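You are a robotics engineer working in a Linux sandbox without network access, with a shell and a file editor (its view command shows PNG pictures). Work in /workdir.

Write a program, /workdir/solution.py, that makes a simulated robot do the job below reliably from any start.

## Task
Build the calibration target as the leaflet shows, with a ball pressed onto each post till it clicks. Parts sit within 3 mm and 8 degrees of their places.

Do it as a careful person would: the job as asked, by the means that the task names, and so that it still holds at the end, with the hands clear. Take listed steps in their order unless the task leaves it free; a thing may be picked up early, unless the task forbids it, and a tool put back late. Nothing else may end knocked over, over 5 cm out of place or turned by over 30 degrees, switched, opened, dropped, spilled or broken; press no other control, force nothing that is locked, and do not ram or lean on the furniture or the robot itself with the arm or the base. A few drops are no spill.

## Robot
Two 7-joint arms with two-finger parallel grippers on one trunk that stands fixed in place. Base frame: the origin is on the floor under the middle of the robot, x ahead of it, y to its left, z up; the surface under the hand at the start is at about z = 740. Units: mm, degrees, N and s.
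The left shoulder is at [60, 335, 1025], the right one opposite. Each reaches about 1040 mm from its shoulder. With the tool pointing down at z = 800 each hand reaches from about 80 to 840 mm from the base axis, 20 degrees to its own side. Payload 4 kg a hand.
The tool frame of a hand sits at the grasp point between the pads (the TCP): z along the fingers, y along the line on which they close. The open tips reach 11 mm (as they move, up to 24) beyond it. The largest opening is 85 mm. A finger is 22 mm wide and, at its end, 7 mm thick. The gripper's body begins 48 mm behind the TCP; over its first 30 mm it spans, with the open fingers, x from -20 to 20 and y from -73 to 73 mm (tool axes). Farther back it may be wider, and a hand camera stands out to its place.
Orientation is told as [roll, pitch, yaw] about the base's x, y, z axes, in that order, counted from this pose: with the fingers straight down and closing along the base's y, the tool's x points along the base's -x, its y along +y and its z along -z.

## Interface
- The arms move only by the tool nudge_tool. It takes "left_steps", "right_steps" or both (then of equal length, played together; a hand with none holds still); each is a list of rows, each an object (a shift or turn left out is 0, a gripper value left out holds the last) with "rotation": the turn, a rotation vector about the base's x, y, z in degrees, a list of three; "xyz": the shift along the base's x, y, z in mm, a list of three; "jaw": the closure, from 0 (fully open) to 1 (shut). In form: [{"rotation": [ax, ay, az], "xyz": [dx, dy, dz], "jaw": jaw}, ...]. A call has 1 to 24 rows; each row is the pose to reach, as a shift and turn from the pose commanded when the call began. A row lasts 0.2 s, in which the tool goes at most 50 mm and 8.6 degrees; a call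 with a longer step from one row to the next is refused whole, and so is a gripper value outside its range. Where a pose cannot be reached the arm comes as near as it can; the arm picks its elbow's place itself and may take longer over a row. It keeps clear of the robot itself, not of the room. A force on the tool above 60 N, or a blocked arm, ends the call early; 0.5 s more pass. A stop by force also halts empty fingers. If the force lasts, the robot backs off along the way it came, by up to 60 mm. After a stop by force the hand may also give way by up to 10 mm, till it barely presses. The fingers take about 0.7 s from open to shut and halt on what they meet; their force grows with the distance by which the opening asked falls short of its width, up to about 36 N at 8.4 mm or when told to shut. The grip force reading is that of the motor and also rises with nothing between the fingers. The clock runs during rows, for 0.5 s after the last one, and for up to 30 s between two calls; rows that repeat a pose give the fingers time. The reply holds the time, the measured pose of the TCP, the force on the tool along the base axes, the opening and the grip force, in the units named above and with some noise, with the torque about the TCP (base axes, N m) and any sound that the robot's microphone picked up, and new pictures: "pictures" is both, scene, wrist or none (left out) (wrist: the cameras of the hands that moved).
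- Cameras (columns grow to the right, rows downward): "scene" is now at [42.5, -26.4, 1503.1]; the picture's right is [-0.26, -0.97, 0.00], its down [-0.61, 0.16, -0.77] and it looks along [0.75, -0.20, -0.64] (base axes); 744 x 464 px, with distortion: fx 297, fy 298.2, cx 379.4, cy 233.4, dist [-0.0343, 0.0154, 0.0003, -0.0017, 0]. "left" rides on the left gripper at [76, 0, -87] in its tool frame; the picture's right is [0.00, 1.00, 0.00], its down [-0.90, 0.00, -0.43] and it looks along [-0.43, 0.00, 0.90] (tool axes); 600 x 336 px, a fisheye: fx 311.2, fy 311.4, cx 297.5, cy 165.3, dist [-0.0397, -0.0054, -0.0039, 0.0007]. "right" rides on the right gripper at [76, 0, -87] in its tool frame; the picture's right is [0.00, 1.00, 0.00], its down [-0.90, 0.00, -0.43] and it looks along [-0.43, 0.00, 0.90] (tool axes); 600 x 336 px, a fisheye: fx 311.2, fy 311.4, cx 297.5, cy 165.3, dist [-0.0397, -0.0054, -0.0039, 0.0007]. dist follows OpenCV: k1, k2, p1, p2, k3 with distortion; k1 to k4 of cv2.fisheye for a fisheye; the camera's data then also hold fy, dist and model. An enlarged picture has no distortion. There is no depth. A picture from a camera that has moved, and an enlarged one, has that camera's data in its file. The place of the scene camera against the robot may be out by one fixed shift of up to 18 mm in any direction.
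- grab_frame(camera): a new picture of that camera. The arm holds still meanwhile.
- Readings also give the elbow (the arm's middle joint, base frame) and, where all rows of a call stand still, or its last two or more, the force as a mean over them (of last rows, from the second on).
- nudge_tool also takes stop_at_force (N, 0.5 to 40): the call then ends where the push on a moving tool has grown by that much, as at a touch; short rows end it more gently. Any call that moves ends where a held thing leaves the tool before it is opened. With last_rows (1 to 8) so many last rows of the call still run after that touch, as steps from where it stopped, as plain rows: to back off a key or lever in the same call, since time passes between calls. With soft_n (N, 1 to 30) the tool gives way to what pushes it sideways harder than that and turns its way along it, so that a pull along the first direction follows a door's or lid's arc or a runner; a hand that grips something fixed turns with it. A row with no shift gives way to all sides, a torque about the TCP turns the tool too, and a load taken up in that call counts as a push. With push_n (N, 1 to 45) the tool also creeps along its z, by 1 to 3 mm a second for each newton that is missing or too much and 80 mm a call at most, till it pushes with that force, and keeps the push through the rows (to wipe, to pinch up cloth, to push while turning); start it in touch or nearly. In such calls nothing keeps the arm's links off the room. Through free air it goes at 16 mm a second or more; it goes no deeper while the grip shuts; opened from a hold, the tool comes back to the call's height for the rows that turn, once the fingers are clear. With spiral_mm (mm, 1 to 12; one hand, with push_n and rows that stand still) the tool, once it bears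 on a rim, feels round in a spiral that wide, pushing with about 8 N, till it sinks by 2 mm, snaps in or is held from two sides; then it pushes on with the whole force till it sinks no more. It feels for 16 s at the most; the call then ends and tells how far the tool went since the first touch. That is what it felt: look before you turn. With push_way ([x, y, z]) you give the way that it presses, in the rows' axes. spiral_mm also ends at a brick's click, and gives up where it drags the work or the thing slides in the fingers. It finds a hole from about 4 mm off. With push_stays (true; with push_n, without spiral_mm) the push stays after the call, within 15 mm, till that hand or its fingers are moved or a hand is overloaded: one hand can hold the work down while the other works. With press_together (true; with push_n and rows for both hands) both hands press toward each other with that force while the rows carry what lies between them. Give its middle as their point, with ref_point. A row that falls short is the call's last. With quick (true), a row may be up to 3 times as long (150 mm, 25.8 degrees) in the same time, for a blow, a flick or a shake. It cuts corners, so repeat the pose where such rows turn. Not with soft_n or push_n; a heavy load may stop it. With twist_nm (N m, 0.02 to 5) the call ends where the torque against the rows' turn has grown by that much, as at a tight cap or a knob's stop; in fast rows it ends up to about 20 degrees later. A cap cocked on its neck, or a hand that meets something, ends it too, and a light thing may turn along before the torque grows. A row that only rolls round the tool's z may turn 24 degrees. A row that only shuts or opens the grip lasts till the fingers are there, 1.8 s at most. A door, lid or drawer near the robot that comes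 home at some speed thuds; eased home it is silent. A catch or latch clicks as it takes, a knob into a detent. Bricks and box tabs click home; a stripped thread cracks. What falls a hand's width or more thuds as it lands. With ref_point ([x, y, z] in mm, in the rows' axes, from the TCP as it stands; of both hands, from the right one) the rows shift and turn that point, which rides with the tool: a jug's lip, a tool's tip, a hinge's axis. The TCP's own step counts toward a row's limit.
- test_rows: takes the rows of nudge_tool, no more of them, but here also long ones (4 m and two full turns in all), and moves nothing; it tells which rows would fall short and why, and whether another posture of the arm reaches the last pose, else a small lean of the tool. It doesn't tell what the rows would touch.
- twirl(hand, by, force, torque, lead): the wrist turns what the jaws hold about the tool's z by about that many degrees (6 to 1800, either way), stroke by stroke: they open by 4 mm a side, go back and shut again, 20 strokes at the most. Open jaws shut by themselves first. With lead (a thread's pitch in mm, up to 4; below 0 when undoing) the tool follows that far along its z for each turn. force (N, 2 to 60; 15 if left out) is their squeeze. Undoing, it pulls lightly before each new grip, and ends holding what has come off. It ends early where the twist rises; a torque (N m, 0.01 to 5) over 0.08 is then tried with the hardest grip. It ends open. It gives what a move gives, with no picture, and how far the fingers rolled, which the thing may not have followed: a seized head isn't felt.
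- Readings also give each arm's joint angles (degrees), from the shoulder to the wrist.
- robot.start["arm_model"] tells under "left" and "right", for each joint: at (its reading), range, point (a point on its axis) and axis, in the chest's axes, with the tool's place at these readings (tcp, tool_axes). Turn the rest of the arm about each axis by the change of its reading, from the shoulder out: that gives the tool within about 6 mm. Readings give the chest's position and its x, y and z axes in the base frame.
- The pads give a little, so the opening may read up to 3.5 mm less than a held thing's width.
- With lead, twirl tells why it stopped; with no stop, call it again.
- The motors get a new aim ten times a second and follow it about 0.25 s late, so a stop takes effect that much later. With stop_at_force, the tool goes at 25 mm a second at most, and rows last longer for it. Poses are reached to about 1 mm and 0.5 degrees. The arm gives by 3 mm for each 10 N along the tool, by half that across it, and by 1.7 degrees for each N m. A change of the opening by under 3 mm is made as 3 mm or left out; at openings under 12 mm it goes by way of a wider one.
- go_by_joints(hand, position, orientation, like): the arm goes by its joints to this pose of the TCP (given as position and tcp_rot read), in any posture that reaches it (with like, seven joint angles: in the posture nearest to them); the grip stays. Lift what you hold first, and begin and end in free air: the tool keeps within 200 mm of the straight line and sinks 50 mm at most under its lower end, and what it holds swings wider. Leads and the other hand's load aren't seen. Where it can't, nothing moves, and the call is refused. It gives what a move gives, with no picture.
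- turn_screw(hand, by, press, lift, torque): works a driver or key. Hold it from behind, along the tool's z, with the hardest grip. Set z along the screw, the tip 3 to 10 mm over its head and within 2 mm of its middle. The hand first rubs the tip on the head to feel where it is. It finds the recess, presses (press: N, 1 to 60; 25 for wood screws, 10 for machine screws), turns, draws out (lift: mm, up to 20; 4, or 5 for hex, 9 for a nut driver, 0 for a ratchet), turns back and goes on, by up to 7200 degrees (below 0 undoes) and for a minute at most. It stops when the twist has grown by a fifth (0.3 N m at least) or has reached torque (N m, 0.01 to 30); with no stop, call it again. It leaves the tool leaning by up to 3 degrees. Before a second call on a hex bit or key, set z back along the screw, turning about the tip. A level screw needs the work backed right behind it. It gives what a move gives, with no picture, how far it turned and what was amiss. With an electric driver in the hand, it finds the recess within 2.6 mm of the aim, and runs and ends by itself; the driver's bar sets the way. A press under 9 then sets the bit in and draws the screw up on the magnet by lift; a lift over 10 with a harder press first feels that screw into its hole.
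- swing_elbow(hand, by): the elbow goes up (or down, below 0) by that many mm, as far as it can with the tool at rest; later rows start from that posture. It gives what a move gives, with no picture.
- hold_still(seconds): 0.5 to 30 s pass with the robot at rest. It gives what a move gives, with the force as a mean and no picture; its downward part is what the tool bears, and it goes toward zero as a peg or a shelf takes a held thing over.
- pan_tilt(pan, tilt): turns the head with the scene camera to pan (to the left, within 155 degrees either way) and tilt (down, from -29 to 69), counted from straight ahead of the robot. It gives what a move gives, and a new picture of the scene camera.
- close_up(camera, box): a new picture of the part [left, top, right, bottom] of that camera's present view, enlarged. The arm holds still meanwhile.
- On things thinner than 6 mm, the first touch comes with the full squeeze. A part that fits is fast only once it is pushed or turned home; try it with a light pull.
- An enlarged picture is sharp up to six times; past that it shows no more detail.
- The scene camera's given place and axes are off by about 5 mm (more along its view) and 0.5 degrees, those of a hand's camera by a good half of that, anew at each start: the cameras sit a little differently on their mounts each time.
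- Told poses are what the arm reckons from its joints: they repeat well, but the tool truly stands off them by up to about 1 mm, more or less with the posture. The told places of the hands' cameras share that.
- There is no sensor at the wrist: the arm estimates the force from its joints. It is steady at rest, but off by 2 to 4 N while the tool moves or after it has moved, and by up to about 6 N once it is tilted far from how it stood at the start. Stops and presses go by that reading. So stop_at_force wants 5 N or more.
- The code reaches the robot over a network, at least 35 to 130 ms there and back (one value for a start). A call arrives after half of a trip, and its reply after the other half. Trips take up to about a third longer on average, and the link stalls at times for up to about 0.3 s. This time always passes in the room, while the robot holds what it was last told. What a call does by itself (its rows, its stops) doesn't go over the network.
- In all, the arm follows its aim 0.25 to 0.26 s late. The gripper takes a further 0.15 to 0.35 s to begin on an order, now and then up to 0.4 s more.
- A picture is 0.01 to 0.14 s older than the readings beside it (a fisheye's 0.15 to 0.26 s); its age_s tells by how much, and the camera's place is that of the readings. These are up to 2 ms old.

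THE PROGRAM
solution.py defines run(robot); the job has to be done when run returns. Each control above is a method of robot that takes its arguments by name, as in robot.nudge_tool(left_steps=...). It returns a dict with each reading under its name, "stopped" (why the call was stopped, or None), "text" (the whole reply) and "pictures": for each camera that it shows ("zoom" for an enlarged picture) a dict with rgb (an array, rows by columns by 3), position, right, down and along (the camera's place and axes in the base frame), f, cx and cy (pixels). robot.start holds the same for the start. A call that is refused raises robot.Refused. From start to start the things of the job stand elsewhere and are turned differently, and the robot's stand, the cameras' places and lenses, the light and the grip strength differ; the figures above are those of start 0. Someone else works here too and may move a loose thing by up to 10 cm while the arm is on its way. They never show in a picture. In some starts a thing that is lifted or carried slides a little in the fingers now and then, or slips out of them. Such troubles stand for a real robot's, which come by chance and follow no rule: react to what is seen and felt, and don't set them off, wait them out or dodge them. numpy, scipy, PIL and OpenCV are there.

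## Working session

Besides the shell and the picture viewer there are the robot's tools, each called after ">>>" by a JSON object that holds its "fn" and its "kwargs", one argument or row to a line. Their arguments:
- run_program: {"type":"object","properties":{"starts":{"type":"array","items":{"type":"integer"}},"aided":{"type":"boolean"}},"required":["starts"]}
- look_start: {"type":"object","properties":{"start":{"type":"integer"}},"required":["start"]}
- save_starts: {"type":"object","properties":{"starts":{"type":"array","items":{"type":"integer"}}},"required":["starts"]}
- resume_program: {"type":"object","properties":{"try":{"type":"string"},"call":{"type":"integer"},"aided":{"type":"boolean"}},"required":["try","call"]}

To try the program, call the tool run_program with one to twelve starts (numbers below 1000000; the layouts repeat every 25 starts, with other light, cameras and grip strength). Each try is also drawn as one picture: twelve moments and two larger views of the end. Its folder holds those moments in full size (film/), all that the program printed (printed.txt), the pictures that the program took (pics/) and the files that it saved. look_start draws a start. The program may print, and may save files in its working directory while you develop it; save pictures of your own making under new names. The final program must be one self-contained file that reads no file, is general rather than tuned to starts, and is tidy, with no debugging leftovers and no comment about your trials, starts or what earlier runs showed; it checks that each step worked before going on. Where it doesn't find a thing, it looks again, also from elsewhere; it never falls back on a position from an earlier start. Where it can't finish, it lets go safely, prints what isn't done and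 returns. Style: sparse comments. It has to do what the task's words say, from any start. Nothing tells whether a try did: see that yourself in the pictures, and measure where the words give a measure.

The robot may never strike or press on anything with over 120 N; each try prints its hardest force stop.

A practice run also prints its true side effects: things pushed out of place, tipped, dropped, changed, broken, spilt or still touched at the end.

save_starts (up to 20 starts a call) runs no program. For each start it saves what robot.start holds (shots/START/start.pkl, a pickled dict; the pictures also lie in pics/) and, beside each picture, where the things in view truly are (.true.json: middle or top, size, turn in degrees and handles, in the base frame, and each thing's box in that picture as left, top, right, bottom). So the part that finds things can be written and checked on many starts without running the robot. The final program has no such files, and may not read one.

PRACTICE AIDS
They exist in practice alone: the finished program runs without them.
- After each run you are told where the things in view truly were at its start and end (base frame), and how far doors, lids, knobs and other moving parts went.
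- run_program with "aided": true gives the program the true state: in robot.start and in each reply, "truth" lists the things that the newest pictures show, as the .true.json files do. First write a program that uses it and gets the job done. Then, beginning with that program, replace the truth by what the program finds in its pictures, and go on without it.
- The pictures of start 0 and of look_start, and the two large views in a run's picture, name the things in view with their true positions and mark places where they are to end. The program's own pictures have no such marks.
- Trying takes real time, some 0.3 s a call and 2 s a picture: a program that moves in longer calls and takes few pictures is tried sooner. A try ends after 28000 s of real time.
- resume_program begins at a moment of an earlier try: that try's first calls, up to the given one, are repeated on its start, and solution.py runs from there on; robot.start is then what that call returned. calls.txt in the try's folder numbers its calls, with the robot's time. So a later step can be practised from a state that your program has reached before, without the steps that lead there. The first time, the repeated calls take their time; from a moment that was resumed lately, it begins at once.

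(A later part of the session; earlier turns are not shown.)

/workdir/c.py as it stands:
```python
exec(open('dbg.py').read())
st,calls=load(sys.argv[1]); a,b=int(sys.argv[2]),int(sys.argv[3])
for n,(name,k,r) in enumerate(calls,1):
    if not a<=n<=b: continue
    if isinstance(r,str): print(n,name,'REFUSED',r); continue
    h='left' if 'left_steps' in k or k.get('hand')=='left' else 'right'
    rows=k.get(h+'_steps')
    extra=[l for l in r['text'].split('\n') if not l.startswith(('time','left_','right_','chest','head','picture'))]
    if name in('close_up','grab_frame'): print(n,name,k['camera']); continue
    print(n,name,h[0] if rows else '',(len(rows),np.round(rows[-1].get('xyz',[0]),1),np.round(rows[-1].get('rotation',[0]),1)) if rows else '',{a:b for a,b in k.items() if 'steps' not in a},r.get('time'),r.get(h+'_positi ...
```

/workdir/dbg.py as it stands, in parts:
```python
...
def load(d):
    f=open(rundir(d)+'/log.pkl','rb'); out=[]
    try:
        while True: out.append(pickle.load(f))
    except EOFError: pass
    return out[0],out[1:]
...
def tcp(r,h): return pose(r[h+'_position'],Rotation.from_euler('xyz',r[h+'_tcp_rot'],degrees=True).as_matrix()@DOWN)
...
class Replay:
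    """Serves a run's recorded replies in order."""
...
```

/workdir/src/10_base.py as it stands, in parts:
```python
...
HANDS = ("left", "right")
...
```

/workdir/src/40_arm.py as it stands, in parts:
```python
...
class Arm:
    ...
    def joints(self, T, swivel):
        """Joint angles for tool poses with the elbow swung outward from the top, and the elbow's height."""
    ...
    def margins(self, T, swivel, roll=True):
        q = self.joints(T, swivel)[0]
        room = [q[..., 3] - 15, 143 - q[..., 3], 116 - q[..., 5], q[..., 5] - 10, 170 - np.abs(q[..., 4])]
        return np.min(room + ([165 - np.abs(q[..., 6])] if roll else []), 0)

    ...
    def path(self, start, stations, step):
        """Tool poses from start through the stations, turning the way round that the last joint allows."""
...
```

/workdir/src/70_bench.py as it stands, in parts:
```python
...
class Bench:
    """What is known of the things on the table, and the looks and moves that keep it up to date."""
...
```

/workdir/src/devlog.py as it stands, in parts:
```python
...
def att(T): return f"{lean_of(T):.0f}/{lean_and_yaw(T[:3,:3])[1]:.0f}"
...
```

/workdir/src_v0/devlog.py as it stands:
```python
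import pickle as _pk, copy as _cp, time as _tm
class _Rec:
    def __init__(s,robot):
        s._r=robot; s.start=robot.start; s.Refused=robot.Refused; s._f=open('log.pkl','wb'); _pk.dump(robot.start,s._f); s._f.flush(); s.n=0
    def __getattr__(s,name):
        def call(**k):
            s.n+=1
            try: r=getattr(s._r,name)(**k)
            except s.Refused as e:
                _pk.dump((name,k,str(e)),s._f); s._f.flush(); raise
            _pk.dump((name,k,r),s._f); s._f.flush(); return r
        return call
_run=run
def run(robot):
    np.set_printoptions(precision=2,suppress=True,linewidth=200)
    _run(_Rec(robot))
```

```bash
cd /workdir && for s in 1; do echo "== $s"; grep -v "stays\|seated\|spot" runs/012_start$s/notes.txt | awk '$1>165 && $1<300' | cut -c1-200; done; echo; grep -v " go \|stays\|seated\|spot \(red\|ball\|yellow\)" runs/012_start13/notes.txt | awk '$1>120' | cut -c1-220
```

```text
== 1
167 go right 0 28 True -11.0
171 ==== green 2
173 go left 0 19 True -1.0
176 go left 0 7 True 4.0
177 inspect green left 0.71 [440.3 179.4 739.3] yaw 74.8 tilt 0.1 was [442.8 181.  740. ] yaw 73.9 tilt 0.4
177 pick green left 1.0 0/-0 0/-147 hold 11.0 goal [631.3 125.6 749.5] yaw -71.5 tilt 0.0
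180 go left 0 29 True 103.0
182 follow green 0.66 363 [ 1.4 -0.4 -0.1] -0.2
187 follow green 0.63 357 [-0.4  0.2 -0.1] 0.1
191 shut 14.0 36.9 [0.5 0.8 0.8]
195 go left 0 44 True -12.0
196 grip green 0.73 [-0.  0.  0.][-0.  -0.3  0.2] 0.73 [-0.6  0.   0.8][-0.1 -0.   0.1]
197 plate 0.76 275 [-0.5  0.1  0. ] 0.0
201 grip green 0.65 [-0.1 -0.   0. ][-0.  -0.1  0. ] 0.67 [-0.7  0.   0.9][-0.   0.2 -0.1]
202 plate 0.56 178 [ 0.3 -0.2  0.2] 0.0
205    left [ 0.5 -0.1 -0.1] [-2.5  0.7 11.1] []
205    left [ 0.5 -0.1 -0.1] [-2.5  0.7 11.1] []
207 grip green 0.66 [-0. -0.  0.][ 0.  -0.1  0.2] 0.67 [-0.6  0.   0.7][ 0.  -0.  -0.5]
207    left [ 0.4 -0.2 -0.1] [-2.5  0.7 11.1] []
213 verify 0.79 [ 0.4 -0.2 -0.1] yaw 0.8 tilt 0.4
215 go left 0 21 True -11.0
219 ==== yellow 1
221 go left 0 23 True -10.0
224 go left 0 7 True -12.0
225 inspect yellow left 0.8 [758.  464.6 749.2] yaw 110.2 tilt 93.8 was [752.  458.9 753.2] yaw 112.7 tilt 95.1
225 pick yellow left 14.7 11/-166 11/14 hold 4.3 goal [468.1 396.8 750.2] yaw -69.8 tilt 93.8
227 go left 0 5 True -10.0
228 follow yellow 0.86 347 [0.1 0.2 0. ] -0.0
233 follow yellow 0.84 321 [0.3 0.3 0.1] -0.0
237 shut 14.0 36.9 [-0.7  2.3  1.5]
241 go left 0 47 True -43.0
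242 grip yellow 0.78 [-0.2  0.   0. ][ 0.   0.1 -0.3] 0.79 [-0.4  0.   0.4][-0.  -0.2 -0.3]
246 grip yellow 0.76 [-0.  0.  0.][0. 0. 0.] 0.76 [ 0.1  0.  -0.1][ 0.   1.1 -0. ]
248 set down [ 0.  -0.2 -0.7] [-0.6 -1.1  0.2]
253 go left 0 12 True -10.0
257 ==== yellow 2
259 go left 0 22 True -12.0
262 go left 0 8 True -10.0
263 inspect yellow left 0.81 [466.6 396.8 749.2] yaw -70.1 tilt 93.6 was [468.3 396.  751.8] yaw -73.8 tilt 92.3
263 pick yellow right 7.7 64/-167 30/45 hold 3.3 goal [440. 390. 740.] yaw 75.0 tilt 0.0
265 go left 0 19 True -11.0
268 go right 0 26 False -16.0
270 go right 1 2 False -15.0
275 go right 2 26 False 3.0
275 TROUBLE the right hand cannot get there
278 go right 0 25 True 126.0
283 ==== yellow 3
285 go left 0 22 True -11.0
288 go left 0 8 True -10.0
289 inspect yellow left 0.76 [466.8 396.8 749.7] yaw -69.8 tilt 93.8 was [468.4 395.9 751.8] yaw -74.0 tilt 92.3
289 pick yellow right 7.6 64/-167 30/45 hold 3.5 goal [440. 390. 740.] yaw 75.0 tilt 0.0
291 go left 0 19 True -10.0
294 go right 0 26 False 2.0
296 go right 1 2 False 1.0

122 grip blue 0.74 [-0.  0.  0.][-0.   0.  -0.2] 0.75 [-0.5  0.   0.8][-0.   0.4 -1. ]
123 plate 0.61 201 [-0.1  0.3 -0.1] -0.0
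126    left [ 0.2 -0.1 -0.1] [-2.1 -1.  10.5] []
126    left [ 0.2 -0.1 -0.1] [-2.1 -1.  10.5] []
128 grip blue 0.65 [ 0. -0.  0.][-0.  -0.1  0.1] 0.65 [-0.1 -0.   0.2][-0.  -0.   0.2]
128    left [ 0.2 -0.1 -0.1] [-2.  -1.1 10.3] []
134 verify 0.74 [-0.   0.4 -0. ] yaw -0.1 tilt 0.2
140 spot green [(0.58, [635.0, 556.0, 765.0], 68)]
140 ==== green 1
147 inspect green left 0.61 [660.4 532.9 747.2] yaw -162.2 tilt 90.3 was [657.7 530.8 750.6] yaw 178.1 tilt 68.0
147 pick green left 14.8 0/108 0/-177 hold 4.3 goal [477.    1.7 747.4] yaw -87.2 tilt 90.3
150 follow green 0.78 373 [-0.2  0.2 -0. ] -0.3
155 follow green 0.78 360 [-0.1  0.3  0. ] -0.0
159 shut 13.7 42.0 [ 0.2 -0.2  0.9]
161 TROUBLE the green part slipped out of the left hand
169 spot green [(0.68, [668.0, 565.0, 754.0], 91)]
169 ==== green 2
176 inspect green left 0.58 [674.  532.6 747.3] yaw -178.6 tilt 90.4 was [668.2 527.9 754.4] yaw -178.7 tilt 90.6
176 pick green left 14.8 0/91 0/-179 hold 4.4 goal [477.    0.8 747.5] yaw -88.6 tilt 90.4
179 follow green 0.79 373 [-0.2  0.4 -0. ] -0.1
184 follow green 0.74 360 [ 0.3 -0.1 -0. ] 0.1
188 shut 13.7 41.5 [ 0.5 -0.2  2.1]
193 grip green 0.82 [-0.2 -0.   0. ][-0.  -0.2 -0.2] 0.83 [-0.3 -0.   0.2][-0.  -0.4 -0.2]
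197 grip green 0.82 [-0.  0. -0.][-0.  -0.1  0. ] 0.82 [-0.   0.   0.1][-0.  -0.2  0. ]
199 set down [ 0.2 -0.5 -0.4] [ 1.1 -0.2  1.6]
208 spot green [(0.47, [435.0, 0.0, 765.0], 80)]
208 ==== green 3
214 inspect green left 0.5 [477.5   0.7 746.2] yaw -89.3 tilt 88.5 was [471.1   0.6 758.4] yaw -94.9 tilt 80.5
214 pick green left 13.9 3/2 3/2 hold 3.5 goal [477.    1.  747.4] yaw -89.3 tilt 88.5
218 follow green 0.66 379 [ 0.4  0.2 -0. ] -0.0
223 follow green 0.52 349 [-0.2 -0.3  0. ] 0.0
227 shut 14.0 41.6 [-1.2 -2.1  1.2]
231 grip green 0.64 [-0.1 -0.1 -0. ][-0.  -0.2  0. ] 0.76 [-0.9 -0.1  1.4][-0.  -2.4 -0. ]
235 grip green 0.68 [-0. -0.  0.][-0. -0. -0.] 0.69 [-0.2 -0.   0.3][-0.  -0.4 -0. ]
237 set down [ 0.6 -0.7 -1.5] [ 2.2 -0.1  1.9]
246 spot green [(0.47, [433.0, 1.0, 765.0], 80)]
246 ==== green 4
252 inspect green left 0.56 [475.3   1.1 746.8] yaw -88.3 tilt 90.1 was [469.3   0.9 758.1] yaw -95.2 tilt 80.0
252 pick green left 13.5 0/2 0/2 hold 4.1 goal [477.    1.1 747.2] yaw -88.3 tilt 90.1
255 follow green 0.81 409 [ 0.4 -0.3  0. ] -0.2
260 follow green 0.68 349 [0.5 0.2 0. ] 0.0
264 shut 13.7 41.4 [-0.2 -1.4  1.7]
268 grip green 0.76 [ 0.5 -0.1  0. ][-0.   0.1 -0.1] 0.8 [ 0.1 -0.   0.9][ 0.  -0.7 -0.1]
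272 grip green 0.66 [-0. -0.  0.][-0.  0. -0.] 0.7 [-0.9 -0.   1.5][-0.  -1.4 -0. ]
274 set down [ 1.  -0.7 -0.5] [-0.9 -1.3  1.2]
283 spot green [(0.47, [434.0, 1.0, 765.0], 80)]
283 ==== green 5
289 inspect green left 0.47 [476.8   1.5 747.3] yaw -88.1 tilt 90.1 was [470.7   1.2 758.1] yaw -95.5 tilt 80.0
289 pick green left 9.2 38/2 53/60 hold 3.2 goal [440.   0. 740.] yaw -60.0 tilt 0.0
292 follow green 0.78 258 [ 0.5 -0.6 -0. ] -0.9
297 follow green 0.73 357 [ 0.7  0.3 -0.1] 0.5
301 shut 14.0 41.6 [ 1.1 -1.9  0.4]
303 TROUBLE the green part slipped out of the left hand
311 spot green [(0.48, [444.0, 4.0, 765.0], 78)]
311 ==== green 6
317 inspect green left 0.48 [486.3   1.3 745.5] yaw -96.2 tilt 87.8 was [480.3   1.3 757.1] yaw -101.5 tilt 78.5
317 TROUBLE the green part cannot be gripped where it lies
323 spot green [(0.49, [444.0, 5.0, 765.0], 79)]
323 ==== green 7
329 inspect green left 0.46 [486.2   1.  745.7] yaw -96.3 tilt 87.4 was [480.3   1.2 757.4] yaw -101.8 tilt 78.9
329 pick green left 13.9 6/-5 6/-5 hold 3.5 goal [476.8  -3.3 747.6] yaw -96.3 tilt 87.4
332 follow green 0.58 349 [0.8 0.2 0. ] -0.1
337 follow green 0.47 351 [ 0.5 -0.3  0. ] -0.1
341 shut 14.0 41.9 [ 0.2 -1.7  2.3]
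345 grip green 0.46 [ 0.2 -0.2  0. ][-0.  -0.1  0. ] 0.69 [ 0.4 -0.1  1.1][-0. -3.  0.]
349 grip green 0.63 [-0.  -0.1  0. ][-0.   0.   0.1] 0.64 [-0.3 -0.1  0.5][-0.  -0.4  0.1]
351 set down [-0.8 -0.2 -1.1] [-0.6 -0.6  1.4]
360 spot green [(0.64, [435.0, 1.0, 754.0], 90)]
360 ==== green 8
366 inspect green left 0.65 [475.1  -3.  747.3] yaw -94.7 tilt 90.4 was [471.4  -2.5 754.1] yaw -95.5 tilt 90.2
366 pick green left 13.3 1/-5 1/-5 hold 4.4 goal [476.9  -3.2 747.4] yaw -94.7 tilt 90.4
369 follow green 0.79 408 [-0.1  0.3 -0.1] -0.1
374 follow green 0.7 349 [ 0.3 -0.3 -0.2] 0.0
378 shut 14.0 41.6 [-1.6  0.5  1.2]
382 grip green 0.78 [-0.1 -0.   0. ][-0.   0.1 -0.2] 0.79 [-0.5 -0.   0.7][-0.  -0.4 -0.2]
386 grip green 0.69 [-0. -0.  0.][-0.  0. -0.] 0.71 [-0.6 -0.   1. ][-0.  -0.9 -0. ]
388 set down [ 0.4 -0.5 -0.7] [ 1.  -1.1  2.1]
397 spot green [(0.52, [433.0, 0.0, 765.0], 82)]
397 ==== green 9
403 inspect green left 0.46 [476.3  -3.1 745.5] yaw -95.6 tilt 87.6 was [469.3  -2.8 759.5] yaw -99.4 tilt 82.2
403 TROUBLE the green part cannot be gripped where it lies
409 spot green [(0.51, [433.0, 0.0, 765.0], 82)]
409 ==== green 10
415 inspect green left 0.46 [476.4  -2.9 745.3] yaw -95.6 tilt 87.6 was [469.3  -2.8 759.5] yaw -99.6 tilt 82.1
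415 TROUBLE the green part cannot be gripped where it lies
421 spot green [(0.51, [433.0, 0.0, 765.0], 82)]
421 ==== green 11
427 inspect green left 0.47 [476.5  -3.  745.3] yaw -95.5 tilt 87.9 was [469.4  -2.7 759.2] yaw -99.4 tilt 81.8
427 TROUBLE the green part cannot be gripped where it lies
433 spot green [(0.53, [432.0, 0.0, 765.0], 83)]
433 ==== green 12
439 inspect green left 0.44 [476.6  -3.2 745.9] yaw -95.6 tilt 87.6 was [469.   -2.8 759.8] yaw -99.2 tilt 82.7
439 pick green left 13.9 6/-4 6/-4 hold 3.5 goal [476.9  -2.8 747.6] yaw -95.6 tilt 87.6
442 follow green 0.57 349 [0.4 0.4 0. ] -0.1
447 follow green 0.44 351 [ 0.4 -0.5  0. ] -0.3
451 shut 14.0 42.1 [-0.3 -1.5 -0.3]
455 grip green 0.46 [ 0.1 -0.1  0. ][-0.  -0.1  0.1] 0.69 [ 0.2 -0.1  1.4][-0.  -3.   0.1]
457 TROUBLE the green part slipped out of the left hand
465 spot green [(0.62, [444.0, -15.0, 755.0], 90)]
465 real 730 cpu 88
```

```bash
cd /workdir && python3 c.py 012_start1 266 277 | cut -c1-420; cat > t1.py <<'E'
exec(open('dbg.py').read())
st,calls=load('012_start1')
b=Bench(Replay('012_start1'))
arm=b.arms[1]
for n in (267,269,274):
    r=calls[n-1][2]; T=tcp(r,'right'); print(r['right_joint angles'], [ (arm.joints(T,s)[0].round(), arm.margins(T,s).round()) for s in arm.SWIVELS])
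E
python3 t1.py; grep -v "stays\|seated\|spot" runs/012_start10/notes.txt | grep -B8 -A4 TROUBLE | cut -c1-200; grep -h " go .*False" runs/012_*/notes.txt | wc -l;  grep -h " go .*False" runs/012_start{2,10,13,19}/notes.txt
```

```text
266 nudge_tool r (24, array([ 113.3,  869.4, -155.8]), array([ 53. , -35.6, -76. ])) {} 430.6 [413.4, 309.3, 905.5] [10.9, 57.7, -153.1] [1.3, -0.8, -2.5] 85.3 ["right joints allow a turn about the tool's z of: [60.0, -280.0]"]
267 nudge_tool r (2, array([  9.9,  75.6, -13.5]), array([ 7.4, -3.4, -3.5])) {} 431.6 [418.7, 353.5, 897.2] [5.1, 61.3, -160.4] [1.6, -1.5, -0.6] 85.3 ['right hand out of reach, approached as far as the arm can: row 2 (row 2: the arm would meet the other arm; short by 33.0 mm and 4.0 degrees)', "right joints allow a turn about the tool's z of: [60.0, -280.0]"]
268 hold_still   {'seconds': 0.5} 432.6 [418.7, 353.4, 897.3] [5.0, 61.4, -160.4] [1.8, -1.6, -0.6] 85.3 []
269 nudge_tool r (2, array([ 4.4, 32.8, -6.4]), array([ 3.1, -1.4, -1.6])) {} 433.6 [418.7, 353.4, 897.2] [5.0, 61.4, -160.4] [1.6, -1.6, -0.6] 85.3 ['right hand out of reach, approached as far as the arm can: row 2 (row 2: the arm would meet the other arm; short by 34.0 mm and 4.0 degrees)', "right joints allow a turn about the tool's z of: [60.0, -280.0]"]
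270 hold_still   {'seconds': 0.5} 434.7 [418.7, 353.4, 897.2] [5.0, 61.4, -160.4] [1.7, -1.9, -0.7] 85.3 []
271 nudge_tool r (16, array([ -37.5, -247.2,  162.8]), array([-0.,  0.,  0.])) {} 439.2 [381.0, 106.2, 1059.5] [5.0, 61.4, -160.4] [1.8, 0.0, -0.9] 85.3 ["right joints allow a turn about the tool's z of: [50.0, -290.0]"]
272 go_by_joints   {'hand': 'right', 'position': [300.0, -560.0, 1060.0], 'orientation': [0.0, 0.0, -75.0], 'like': [-112.27784589333035, 13.728979502998962, -84.11519569970237, 100.71433940289594, 13.955969200970891, 78.19919906160602, 130.42501437144657]} 452.6 [300.4, -559.2, 1059.8] [0.1, 0.0, -75.2] [0.3, 0.2, -0.6] 85.3 []
273 nudge_tool r (24, array([ 112.8,  869.8, -155.4]), array([ 52.7, -35.7, -76. ])) {} 459.0 [413.0, 309.9, 904.6] [11.7, 57.7, -152.7] [3.1, -1.0, -0.8] 85.3 ["right joints allow a turn about the tool's z of: [0.0, -280.0]"]
274 nudge_tool r (2, array([  9.8,  75.6, -13.5]), array([ 7.4, -3.4, -3.5])) {} 459.9 [417.6, 349.3, 897.8] [6.4, 61.0, -159.0] [1.7, -1.2, -0.7] 85.3 ['right hand out of reach, approached as far as the arm can: row 2 (row 2: the arm would meet the other arm; short by 37.0 mm and 4.0 degrees)', "right joints allow a turn about the tool's z of: [0.0, -280.0]"]
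275 hold_still   {'seconds': 0.5} 461.0 [417.7, 349.2, 897.7] [6.4, 61.0, -159.0] [1.8, -1.0, -1.0] 85.3 []
276 nudge_tool r (24, array([-112.8, -871.3,  155.5]), array([-56. ,  35.1,  74.1])) {} 466.9 [304.9, -522.3, 1052.6] [2.5, 0.5, -78.8] [0.3, 0.9, -1.5] 85.3 ["right joints allow a turn about the tool's z of: [310.0, -110.0]"]
277 nudge_tool r (1, array([ -4.9, -37.9,   6.8]), array([-0.7,  2.5,  3.7])) {} 467.6 [300.1, -560.2, 1059.7] [0.0, 0.1, -75.2] [0.8, 1.0, -1.8] 85.3 ["right joints allow a turn about the tool's z of: [320.0, -100.0]"]
[80.0, 61.5, -2.7, 63.8, 78.5, 57.9, -112.9] [(array([  72.,   64.,  -22.,   62.,   93.,   69., -113.]), 47.0), (array([  81.,   62.,    0.,   62.,   76.,   57., -111.]), 47.0), (array([  62.,   70.,  -49.,   62.,  112.,   83., -110.]), 33.0)]
[80.0, 61.4, -2.6, 64.0, 78.6, 57.8, -113.1] [(array([  72.,   64.,  -22.,   62.,   93.,   69., -113.]), 47.0), (array([  81.,   62.,    0.,   62.,   76.,   57., -112.]), 47.0), (array([  62.,   70.,  -49.,   62.,  112.,   83., -110.]), 33.0)]
[-88.6, -63.1, -152.2, 64.4, 51.2, 41.5, -102.0] [(array([  72.,   63.,  -23.,   63.,   92.,   69., -113.]), 47.0), (array([  81.,   61.,   -0.,   63.,   76.,   57., -111.]), 47.0), (array([  62.,   70.,  -49.,   63.,  112.,   83., -109.]), 33.0)]
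128 inspect blue left 0.62 [693.7 311.6 748.9] yaw 15.6 tilt 0.2 was [693.4 309.3 749. ] yaw -4.4 tilt 0.3
128 pick blue left 1.1 7/31 7/10 hold 10.5 goal [692.1  65.3 749.4] yaw -5.1 tilt 0.0
130 go left 0 5 True 65.0
132 follow blue 0.68 315 [-0.5 -0.2 -0.1] 0.6
137 follow blue 0.69 316 [ 0.  -0.  -0.2] 0.4
141 shut 14.0 21.8 [1.9 0.8 1.7]
144 go left 0 16 False 140.0
147 go left 1 4 False 125.0
150 TROUBLE go_by_joints was refused: it found no way there; nothing moved
156 go left 0 46 True 56.0
158 grip blue 0.67 [-0.1 -0.   0. ][-0.  -0.3  0.4] 0.68 [-0.2 -0.   0.3][-0.  -0.2  0.5]
162 grip blue 0.66 [-0. -0.  0.][ 0.  -0.  -0.1] 0.66 [-0.2 -0.   0.2][ 0.   0.1 -0. ]
164 set down [-0.4 -0.5 -0.5] [ 0.7 -0.3  0.3]
39
144 go left 0 16 False 140.0
147 go left 1 4 False 125.0
199 go left 0 32 False 138.0
202 go left 1 7 False 151.0
579 go right 0 8 False 129.0
582 go right 1 7 False 111.0
```

```bash
cd /workdir && python3 c.py 012_start10 127 156 | cut -c1-420 | sed 's/"[a-z]* joints allow[^"]*"//'; cat > t1.py <<'E'
exec(open('dbg.py').read())
st,calls=load('012_start10')
b=Bench(Replay('012_start10'))
for n,h in ((129,0),(131,0),(141,0),(143,0),(145,0),(146,0),(148,0),(198,0),(201,0),(578,1),(581,1)):
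    arm=b.arms[h]
    r=calls[n-1][2]; T=tcp(r,arm.name); print(n,T[:3,3],att(T),r[arm.name+'_joint angles'],r[arm.name+'_elbow'], [ (arm.joints(T,s)[0].round(), arm.margins(T,s).round()) for s in arm.SWIVELS[:1]])
E
python3 t1.py; for n in 198 201 578 581; do python3 c.py 012_start10 $n $n | cut -c1-420; done
```

```text
127 hold_still   {'seconds': 0.5} 258.7 [299.7, -560.0, 1060.2] [0.2, 0.0, -75.2] [-1.2, 0.2, -0.1] 85.0 []
128 close_up left
129 nudge_tool l (5, array([-75.2,  68. ,   2.5]), array([ -4.7,   6.1, -14.4])) {} 261.1 [691.5, 311.1, 896.1] [0.2, -7.3, 30.3] [1.4, -0.4, -0.5] 85.0 []
130 hold_still   {'seconds': 0.5} 262.2 [299.8, -559.8, 1060.3] [0.2, 0.0, -75.2] [-0.9, -0.1, -0.1] 85.0 []
131 swing_elbow   {'hand': 'left', 'by': 65.4991259082285} 264.2 [691.8, 310.0, 896.2] [0.1, -7.5, 30.6] [1.9, 0.0, 0.0] 85.0 []
132 close_up left
133 nudge_tool l (1, array([0]), array([0])) {} 265.9 [691.8, 310.1, 895.7] [0.1, -7.4, 30.6] [1.8, -0.2, 0.0] 29.2 []
134 nudge_tool l (1, array([-0.6,  0. ,  0. ]), array([-0. , -0.1,  0.5])) {} 266.6 [691.0, 309.9, 895.8] [0.1, -7.4, 31.1] [1.8, -0.3, 0.2] 29.2 []
135 nudge_tool l (5, array([  0.2,   0.2, -47.4]), array([-0. , -0.1,  0. ])) {'stop_at_force': 10} 269.2 [691.1, 310.6, 848.1] [0.1, -7.4, 31.1] [1.8, 0.6, 2.4] 29.2 []
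136 hold_still   {'seconds': 0.5} 270.2 [299.9, -559.8, 1060.3] [0.2, 0.0, -75.2] [-0.8, -0.2, -0.1] 85.0 []
137 close_up left
138 nudge_tool l (1, array([ 0. , -0.3, -2.2]), array([-0. , -0.1,  0.4])) {} 271.3 [691.1, 310.3, 846.0] [-0.1, -7.8, 31.6] [1.5, 0.9, 2.0] 29.2 []
139 nudge_tool l (2, array([  0.1,  -0.2, -19.8]), array([-0.1,  0.3, -0.1])) {'stop_at_force': 10} 272.6 [691.7, 309.4, 826.4] [0.2, -7.4, 31.6] [2.0, 0.8, 1.6] 29.2 []
140 nudge_tool l (1, array([0]), array([0])) {} 274.0 [691.6, 309.4, 826.4] [0.2, -7.4, 31.6] [2.0, 1.0, 1.7] 14.0 []
141 hold_still   {'seconds': 0.5} 275.0 [299.9, -559.8, 1060.3] [0.2, 0.0, -75.2] [-0.8, 0.2, -0.4] 85.0 []
142 nudge_tool l (2, array([ 0.,  0., 20.]), array([ 0., -0.,  0.])) {} 276.0 [691.4, 310.2, 846.8] [0.1, -7.4, 31.6] [1.8, 0.5, -0.1] 14.0 []
143 nudge_tool l (16, array([  -1.6, -245.3,   24.7]), array([ -0.1,  -0. , -21.6])) {} 279.4 [690.8, 110.3, 872.7] [-0.3, -7.2, 13.9] [1.4, 0.7, -0.5] 14.0 ['left hand out of reach, approached as far as the arm can: row 13 (row 13: joint 1 at its end (1 is at the shoulder); short by 7.0 mm and 1.0 degrees)', ]
144 hold_still   {'seconds': 0.5} 280.4 [299.9, -559.8, 1060.3] [0.2, 0.0, -75.2] [-1.2, 0.7, -0.5] 85.0 []
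145 swing_elbow   {'hand': 'left', 'by': 139.61235166022152} 281.5 [690.8, 110.0, 872.9] [-0.3, -7.3, 13.9] [1.6, 0.9, -0.4] 14.0 ['left hand out of reach, approached as far as the arm can: row 1']
146 nudge_tool l (4, array([ -1. , -45.1,  -1.4]), array([ 0.3, -0. , -3.8])) {} 282.5 [690.7, 109.9, 872.5] [-0.3, -7.3, 13.9] [1.6, 0.9, -0.4] 14.0 ['left hand out of reach, approached as far as the arm can: row 2 (row 2: joint 1 at its end (1 is at the shoulder); short by 15.0 mm and 1.0 degrees)', ]
147 hold_still   {'seconds': 0.5} 283.5 [299.9, -559.8, 1060.3] [0.2, 0.0, -75.2] [-1.1, 0.7, -0.4] 85.0 []
148 swing_elbow   {'hand': 'left', 'by': 124.91235166022147} 284.4 [690.7, 109.9, 872.6] [-0.3, -7.3, 13.9] [1.6, 0.9, -0.4] 14.0 ['left hand out of reach, approached as far as the arm can: row 1']
149 nudge_tool l (18, array([-233.2,   88.9,  187.4]), array([ 0., -0.,  0.])) {} 285.1 [690.7, 110.4, 881.6] [-0.2, -7.2, 14.3] [1.1, 0.5, 0.0] 14.0 ['left hand out of reach, approached as far as the arm can: row 1 (row 1: joint 1 at its end (1 is at the shoulder); short by 9.0 mm and 0.0 degrees)', ]
150 go_by_joints REFUSED it found no way there; nothing moved
151 nudge_tool l (3, array([ 0.,  0., 25.]), array([ 0., -0.,  0.])) {} 286.2 [691.7, 111.8, 890.4] [-0.9, -7.6, 14.4] [1.2, -0.1, -0.2] 14.0 ['left hand out of reach, approached as far as the arm can: row 2 (row 2: joint 1 at its end (1 is at the shoulder); short by 8.0 mm and 0.0 degrees)', ]
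152 nudge_tool l (2, array([-1. , -1.4, 16.2]), array([ 0.6,  0.6, -0. ])) {} 286.9 [691.6, 113.0, 893.5] [-0.9, -7.6, 14.9] [1.2, 0.1, -0.2] 14.0 ['left hand out of reach, approached as far as the arm can: row 1 (row 1: joint 1 at its end (1 is at the shoulder); short by 5.0 mm and 0.0 degrees)', ]
153 nudge_tool l (2, array([-0.9, -2.6, 13.1]), array([ 0.6,  0.6, -0.5])) {} 287.9 [690.7, 113.1, 899.4] [-0.8, -7.5, 14.4] [1.5, 0.7, -0.5] 14.0 ['left hand out of reach, approached as far as the arm can: row 2 (row 2: joint 1 at its end (1 is at the shoulder); short by 8.0 mm and 1.0 degrees)', ]
154 nudge_tool l (24, array([-127.3,    4.4,  -18.8]), array([-10.2,   5.4, 107.4])) {} 293.6 [563.2, 117.5, 880.7] [0.5, 2.4, 122.2] [0.9, 0.4, -1.1] 14.0 []
155 nudge_tool l (22, array([-121.8,    4.2,  -18. ]), array([  1.6,  11.1, 102.7])) {} 298.6 [441.5, 122.2, 863.0] [0.2, -7.5, -134.8] [1.1, 0.7, -0.9] 14.0 []
156 hold_still   {'seconds': 0.5} 299.6 [299.9, -559.8, 1060.3] [0.2, 0.0, -75.2] [-0.7, 0.7, -1.0] 85.0 []
129 [691.5 311.1 896.1] 7/30 [156.4, -59.9, 115.7, 65.7, 58.6, 79.1, 116.2] [397.0, 460.9, 1240.7] [(array([ -9.,  48., -26.,  65.,  26.,  66., 131.]), 34.0)]
131 [691.8 310.  896.2] 8/31 [169.3, -48.6, 153.4, 65.1, 26.7, 65.6, 132.4] [371.9, 370.9, 1305.0] [(array([ -9.,  48., -26.,  66.,  26.,  66., 131.]), 34.0)]
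141 [691.6 309.4 826.4] 7/32 [163.8, -56.3, 141.2, 70.0, 42.1, 61.4, 121.0] [399.0, 411.0, 1261.9] [(array([ -8.,  53., -25.,  70.,  29.,  58., 127.]), 38.0)]
143 [690.8 110.3 872.7] 7/14 [175.4, -76.1, 90.0, 56.7, 84.8, 94.4, 113.9] [466.0, 351.0, 1132.0] [(array([ 11.,  54., -24.,  57.,  26.,  68., 132.]), 33.0)]
145 [690.8 110.  872.9] 7/14 [175.4, -73.8, 95.2, 56.8, 80.1, 91.4, 114.4] [461.9, 350.1, 1149.2] [(array([ 11.,  54., -24.,  57.,  26.,  68., 132.]), 33.0)]
146 [690.7 109.9 872.5] 7/14 [175.4, -73.8, 95.2, 56.8, 80.2, 91.4, 114.4] [462.0, 350.1, 1147.7] [(array([ 11.,  54., -24.,  57.,  26.,  68., 132.]), 33.0)]
148 [690.7 109.9 872.6] 7/14 [175.4, -73.8, 95.2, 56.8, 80.2, 91.4, 114.4] [462.0, 350.1, 1147.7] [(array([ 11.,  54., -24.,  57.,  26.,  68., 132.]), 33.0)]
198 [644.1  76.8 867.3] 5/164 [175.4, -73.2, 94.6, 64.5, 77.0, 90.4, -43.7] [461.0, 349.9, 1152.0] [(array([ 13.,  51., -25.,  64.,  24.,  65., -22.]), 49.0)]
201 [647.7  76.7 867.5] 5/166 [175.4, -75.3, 90.7, 64.3, 80.8, 92.6, -46.2] [464.9, 351.1, 1138.1] [(array([ 13.,  51., -25.,  64.,  24.,  64., -24.]), 49.0)]
578 [ 720.5 -110.   893.8] 12/-144 [175.2, -74.6, 90.0, 55.1, 86.8, 91.3, -14.4] [464.0, -352.0, 1143.0] [(array([ 12.,  54., -24.,  53.,  27.,  66.,   3.]), 38.0)]
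581 [ 719.6 -109.   894.2] 12/-144 [175.5, -72.2, 95.6, 54.5, 81.3, 88.4, -13.4] [458.2, -348.9, 1159.1] [(array([ 12.,  54., -24.,  52.,  27.,  67.,   3.]), 37.0)]
198 nudge_tool l (8, array([ 63.8, -14.9,   6.1]), array([-1.9, -3.3, 35.6])) {} 367.8 [644.1, 76.8, 867.3] [-1.0, 4.9, 164.2] [2.3, 0.0, -0.5] 14.0 ['left hand out of reach, approached as far as the arm can: row 3 (row 3: joint 1 at its end (1 is at the shoulder); short by 7.0 mm and 3.0 degrees)', "left joints allow a turn about the tool's z of: [220.0, -130.0]"]
201 nudge_tool l (7, array([ 45.9, -11.9,   4.9]), array([-1.1, -2.7, 25.6])) {} 370.7 [647.7, 76.7, 867.5] [-0.8, 5.4, 166.3] [2.4, 0.5, -0.5] 14.0 ['left hand out of reach, approached as far as the arm can: row 2 (row 2: joint 1 at its end (1 is at the shoulder); short by 5.0 mm and 2.0 degrees)', "left joints allow a turn about the tool's z of: [220.0, -130.0]"]
578 nudge_tool r (8, array([-124.2,  160.8,   -4.1]), array([-3.5, 14.9, 29.5])) {} 912.5 [720.5, -110.0, 893.8] [7.3, 9.6, -143.3] [-1.3, 0.4, -0.5] 85.0 ['right hand out of reach, approached as far as the arm can: row 3 (row 3: joint 1 at its end (1 is at the shoulder); short by 16.0 mm and 3.0 degrees)', "right joints allow a turn about the tool's z of: [160.0, -190.0]"]
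581 nudge_tool r (7, array([-98.1, 128.1,  -3.2]), array([-2.3, 12. , 23.8])) {} 915.5 [719.6, -109.0, 894.2] [7.1, 9.2, -143.1] [-1.7, 1.0, -0.8] 85.0 ['right hand out of reach, approached as far as the arm can: row 2 (row 2: joint 1 at its end (1 is at the shoulder); short by 25.0 mm and 4.0 degrees)', "right joints allow a turn about the tool's z of: [160.0, -190.0]"]
```

```bash
cd /workdir && cat > t1.py <<'E'
exec(open('dbg.py').read())
for d in sorted(glob.glob('runs/01[12]_*')):
    d=os.path.basename(d)
    st,calls=load(d); print(d,st['left_joint angles'],st['right_joint angles'])
    for h in HANDS:
        prev=st
        for n,(nm,k,r) in enumerate(calls,1):
            if isinstance(r,str) or h+'_joint angles' not in r: continue
            if (r[h+'_joint angles'][1]<0)!=(prev[h+'_joint angles'][1]<0):
                print('  ',h,n,nm,prev[h+'_position'],att(tcp(prev,h)),prev[h+'_joint angles'][:4],'->',r[h+'_position'],att(tcp(r,h)),r[h+'_joint angles'][:4])
            prev=r
print(st['arm_model']['left']['range'])
E
python3 t1.py | cut -c1-230
```

```text
011_start7 [-1.8, 29.3, -36.2, 75.4, 17.0, 80.6, 146.4] [-30.2, 33.0, -68.8, 86.6, 31.0, 81.5, 139.9]
012_start0 [-4.8, 32.3, -41.0, 80.8, 21.3, 74.8, 142.6] [-28.9, 30.7, -68.6, 79.4, 28.4, 88.4, 142.6]
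012_start1 [-41.6, 36.8, -74.4, 80.5, 35.3, 88.5, 149.7] [0.0, 32.2, -38.2, 74.4, 19.6, 79.8, 142.8]
   right 273 nudge_tool [300.4, -559.2, 1059.8] 0/-75 [-106.9, 16.7, -79.3, 98.7] -> [413.0, 309.9, 904.6] 58/-159 [-91.1, -56.3, -158.8, 74.2]
   right 276 nudge_tool [417.7, 349.2, 897.7] 61/-163 [-88.6, -63.2, -152.2, 64.4] -> [304.9, -522.3, 1052.6] 3/-79 [-99.2, 46.8, -114.3, 103.8]
   right 292 nudge_tool [300.1, -560.1, 1059.6] 0/-75 [-106.4, 16.4, -78.6, 98.7] -> [413.7, 309.1, 905.1] 59/-159 [-91.0, -56.2, -158.5, 74.8]
   right 298 go_by_joints [381.1, 104.2, 1060.0] 61/-163 [-75.4, -23.0, -144.2, 112.0] -> [300.0, -560.1, 1060.0] 0/-75 [-107.0, 16.7, -79.5, 98.7]
   right 299 nudge_tool [300.0, -560.1, 1060.0] 0/-75 [-107.0, 16.7, -79.5, 98.7] -> [413.5, 311.4, 903.4] 59/-159 [-90.9, -56.7, -158.4, 74.1]
   right 302 nudge_tool [418.7, 349.5, 897.2] 61/-163 [-88.4, -63.3, -151.7, 64.5] -> [304.5, -521.9, 1052.6] 3/-79 [-99.1, 47.3, -115.1, 104.1]
   right 318 nudge_tool [300.0, -559.7, 1059.9] 0/-75 [-106.5, 17.6, -80.0, 98.4] -> [413.5, 310.6, 904.3] 58/-160 [-90.6, -56.6, -157.7, 73.9]
   right 324 go_by_joints [381.1, 103.7, 1059.8] 61/-163 [-76.6, -22.7, -145.8, 111.9] -> [300.0, -559.7, 1060.1] 0/-75 [-107.3, 16.4, -79.5, 98.9]
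   right 325 nudge_tool [300.0, -559.7, 1060.1] 0/-75 [-107.3, 16.4, -79.5, 98.9] -> [413.2, 310.3, 905.0] 59/-159 [-90.7, -56.3, -158.1, 74.7]
   right 328 nudge_tool [418.6, 352.4, 897.9] 62/-163 [-89.3, -63.3, -153.6, 63.7] -> [304.8, -521.7, 1052.0] 2/-79 [-99.4, 46.4, -113.8, 103.8]
   right 344 nudge_tool [300.2, -559.4, 1059.2] 0/-75 [-106.0, 16.4, -78.0, 98.6] -> [413.4, 309.8, 904.2] 59/-160 [-90.5, -56.7, -157.6, 74.0]
   right 350 go_by_joints [380.7, 103.6, 1059.9] 61/-163 [-77.0, -22.5, -146.4, 111.8] -> [300.0, -560.0, 1059.9] 0/-75 [-106.8, 16.9, -79.7, 98.7]
   right 351 nudge_tool [300.0, -560.0, 1059.9] 0/-75 [-106.8, 16.9, -79.7, 98.7] -> [413.0, 310.4, 903.6] 59/-159 [-90.7, -56.7, -158.1, 74.2]
   right 354 nudge_tool [418.2, 349.5, 897.4] 61/-163 [-88.8, -63.2, -152.5, 64.3] -> [304.9, -522.0, 1053.9] 3/-79 [-99.2, 47.2, -115.1, 103.8]
   right 370 nudge_tool [300.3, -559.9, 1060.6] 0/-75 [-106.6, 17.1, -79.2, 98.3] -> [413.3, 310.4, 903.6] 59/-159 [-90.2, -56.7, -157.0, 74.4]
   right 376 go_by_joints [380.8, 104.2, 1059.3] 61/-163 [-76.5, -22.8, -145.7, 111.9] -> [300.4, -560.0, 1060.0] 0/-75 [-106.6, 16.6, -79.0, 98.6]
   right 377 nudge_tool [300.4, -560.0, 1060.0] 0/-75 [-106.6, 16.6, -79.0, 98.6] -> [413.8, 310.5, 905.3] 59/-159 [-90.4, -56.6, -157.5, 74.2]
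   right 380 nudge_tool [418.5, 351.5, 897.6] 61/-163 [-88.8, -63.5, -152.4, 63.7] -> [304.4, -521.3, 1052.6] 3/-78 [-99.1, 47.3, -115.0, 104.0]
   right 396 nudge_tool [300.2, -559.8, 1059.8] 0/-75 [-105.7, 15.2, -76.2, 98.6] -> [413.1, 310.3, 904.0] 59/-159 [-90.2, -56.6, -156.9, 74.5]
   right 402 go_by_joints [381.0, 108.0, 1060.1] 62/-163 [-76.0, -23.3, -144.9, 111.4] -> [299.8, -560.3, 1061.0] 0/-75 [-106.8, 16.7, -79.2, 98.5]
   right 403 nudge_tool [299.8, -560.3, 1061.0] 0/-75 [-106.8, 16.7, -79.2, 98.5] -> [412.9, 310.8, 904.1] 59/-159 [-89.9, -56.8, -156.6, 74.5]
   right 406 nudge_tool [419.6, 357.6, 895.5] 62/-164 [-91.1, -63.8, -157.5, 62.0] -> [304.5, -521.2, 1052.7] 3/-79 [-98.9, 47.5, -115.1, 103.9]
   right 422 nudge_tool [300.5, -560.4, 1059.8] 0/-75 [-104.8, 15.1, -75.6, 98.5] -> [413.0, 310.7, 903.9] 58/-160 [-90.4, -56.8, -157.3, 73.4]
   right 428 go_by_joints [382.3, 109.2, 1059.0] 62/-164 [-76.7, -23.7, -145.9, 111.0] -> [300.8, -559.6, 1060.1] 0/-75 [-106.1, 17.1, -79.0, 98.3]
   right 429 nudge_tool [300.8, -559.6, 1060.1] 0/-75 [-106.1, 17.1, -79.0, 98.3] -> [413.0, 309.7, 905.2] 58/-159 [-91.1, -56.2, -158.7, 74.3]
   right 432 nudge_tool [419.4, 356.9, 896.2] 62/-164 [-89.0, -64.4, -152.3, 62.0] -> [304.0, -521.9, 1052.2] 3/-79 [-99.4, 46.7, -114.2, 103.8]
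   right 448 nudge_tool [299.7, -560.0, 1059.8] 0/-75 [-106.6, 16.4, -78.7, 98.7] -> [413.0, 310.3, 903.8] 59/-159 [-90.5, -56.7, -157.7, 74.2]
   right 454 go_by_joints [381.4, 109.8, 1060.8] 62/-163 [-74.6, -23.9, -142.9, 111.2] -> [299.7, -560.0, 1059.6] 0/-75 [-106.7, 16.6, -78.8, 98.7]
   right 455 nudge_tool [299.7, -560.0, 1059.6] 0/-75 [-106.7, 16.6, -78.8, 98.7] -> [413.2, 310.2, 904.1] 58/-159 [-90.8, -56.4, -158.1, 74.2]
   right 458 nudge_tool [420.1, 358.5, 896.0] 62/-164 [-89.1, -64.5, -152.2, 61.6] -> [305.4, -520.9, 1053.8] 3/-79 [-99.4, 46.5, -114.7, 104.0]
   right 475 nudge_tool [300.0, -559.7, 1060.4] 0/-75 [-106.2, 16.8, -79.0, 98.4] -> [413.1, 310.4, 903.6] 59/-160 [-91.0, -56.7, -158.6, 73.7]
   right 481 go_by_joints [382.1, 109.7, 1059.8] 62/-164 [-75.3, -23.9, -144.0, 111.1] -> [300.7, -559.8, 1059.8] 0/-75 [-106.8, 16.7, -79.2, 98.7]
   right 482 nudge_tool [300.7, -559.8, 1059.8] 0/-75 [-106.8, 16.7, -79.2, 98.7] -> [413.0, 310.4, 903.8] 59/-159 [-90.7, -56.5, -158.2, 74.4]
   right 485 nudge_tool [418.6, 357.3, 895.7] 62/-164 [-88.3, -64.7, -151.1, 62.3] -> [305.6, -521.7, 1054.2] 3/-79 [-98.8, 47.3, -115.3, 103.9]
   right 501 nudge_tool [300.6, -559.7, 1060.5] 0/-75 [-106.9, 17.0, -80.2, 98.7] -> [412.7, 310.4, 904.0] 59/-159 [-90.5, -56.6, -157.9, 74.4]
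   right 507 go_by_joints [381.6, 108.7, 1060.5] 62/-164 [-76.7, -23.5, -146.1, 111.4] -> [300.3, -559.6, 1060.0] 0/-75 [-106.7, 16.6, -79.3, 98.7]
   right 508 nudge_tool [300.3, -559.6, 1060.0] 0/-75 [-106.7, 16.6, -79.3, 98.7] -> [413.3, 310.5, 903.7] 59/-159 [-90.5, -56.8, -157.8, 74.0]
   right 511 nudge_tool [419.2, 357.3, 895.5] 62/-163 [-89.9, -64.2, -154.7, 61.8] -> [304.8, -522.2, 1053.1] 2/-79 [-98.4, 47.5, -115.0, 103.7]
   right 528 nudge_tool [299.7, -560.3, 1060.0] 0/-75 [-105.3, 15.5, -76.2, 98.4] -> [413.9, 310.3, 903.3] 58/-159 [-90.5, -56.8, -157.5, 73.8]
   right 534 go_by_joints [382.1, 110.4, 1059.9] 62/-164 [-75.1, -24.1, -143.5, 111.0] -> [299.7, -560.3, 1060.5] 0/-75 [-107.1, 16.7, -79.7, 98.7]
   right 535 nudge_tool [299.7, -560.3, 1060.5] 0/-75 [-107.1, 16.7, -79.7, 98.7] -> [414.1, 310.9, 903.8] 59/-160 [-90.6, -56.9, -157.7, 73.6]
   right 538 nudge_tool [419.9, 357.7, 895.1] 62/-164 [-89.1, -64.5, -152.8, 62.2] -> [305.8, -521.5, 1053.2] 3/-79 [-99.0, 47.2, -114.9, 103.9]
012_start10 [132.4, -48.1, 80.0, 96.6, 47.2, 93.0, 126.0] [8.3, 33.8, -31.0, 69.3, 16.9, 81.3, 142.5]
   left 11 nudge_tool [300.6, 559.7, 1060.2] 0/75 [62.1, -16.2, 90.7, 101.8] -> [379.8, 220.7, 930.5] 0/90 [66.1, 18.6, 60.7, 117.2]
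   left 16 nudge_tool [379.7, 220.7, 930.4] 0/90 [66.1, 18.6, 60.7, 117.2] -> [300.6, 559.6, 1059.2] 0/75 [62.7, -16.3, 91.1, 101.8]
   left 205 go_by_joints [647.7, 77.8, 877.8] 5/166 [175.4, -72.4, 94.3, 63.6] -> [300.0, 559.8, 1060.3] 0/75 [-105.9, 15.7, -77.2, 98.5]
   right 525 nudge_tool [367.9, 70.6, 891.6] 0/-150 [66.1, 35.9, 22.6, 88.1] -> [300.4, -561.2, 1059.9] 0/-75 [63.2, -16.3, 92.1, 101.4]
   right 585 go_by_joints [485.7, -198.9, 1059.8] 12/-144 [147.7, -50.5, 71.7, 94.4] -> [299.6, -559.9, 1060.0] 0/-75 [-106.8, 16.7, -79.0, 98.6]
012_start13 [31.7, 24.5, 65.9, 82.5, -22.3, 87.1, -146.8] [29.3, 28.3, -11.4, 79.5, 5.6, 72.6, 139.1]
012_start19 [-8.0, 26.2, -38.0, 79.4, 16.0, 79.8, 150.1] [-2.9, 32.4, -40.9, 77.3, 20.9, 77.7, 142.4]
012_start2 [8.8, 16.8, -24.4, 80.6, 6.9, 84.0, 146.9] [-15.3, 28.5, -50.5, 78.2, 21.7, 83.1, 145.7]
[[-175.0, 175.0], [-126.0, 126.0], [-175.0, 175.0], [2.0, 145.0], [-175.0, 175.0], [-117.0, 117.0], [-175.0, 175.0]]
```

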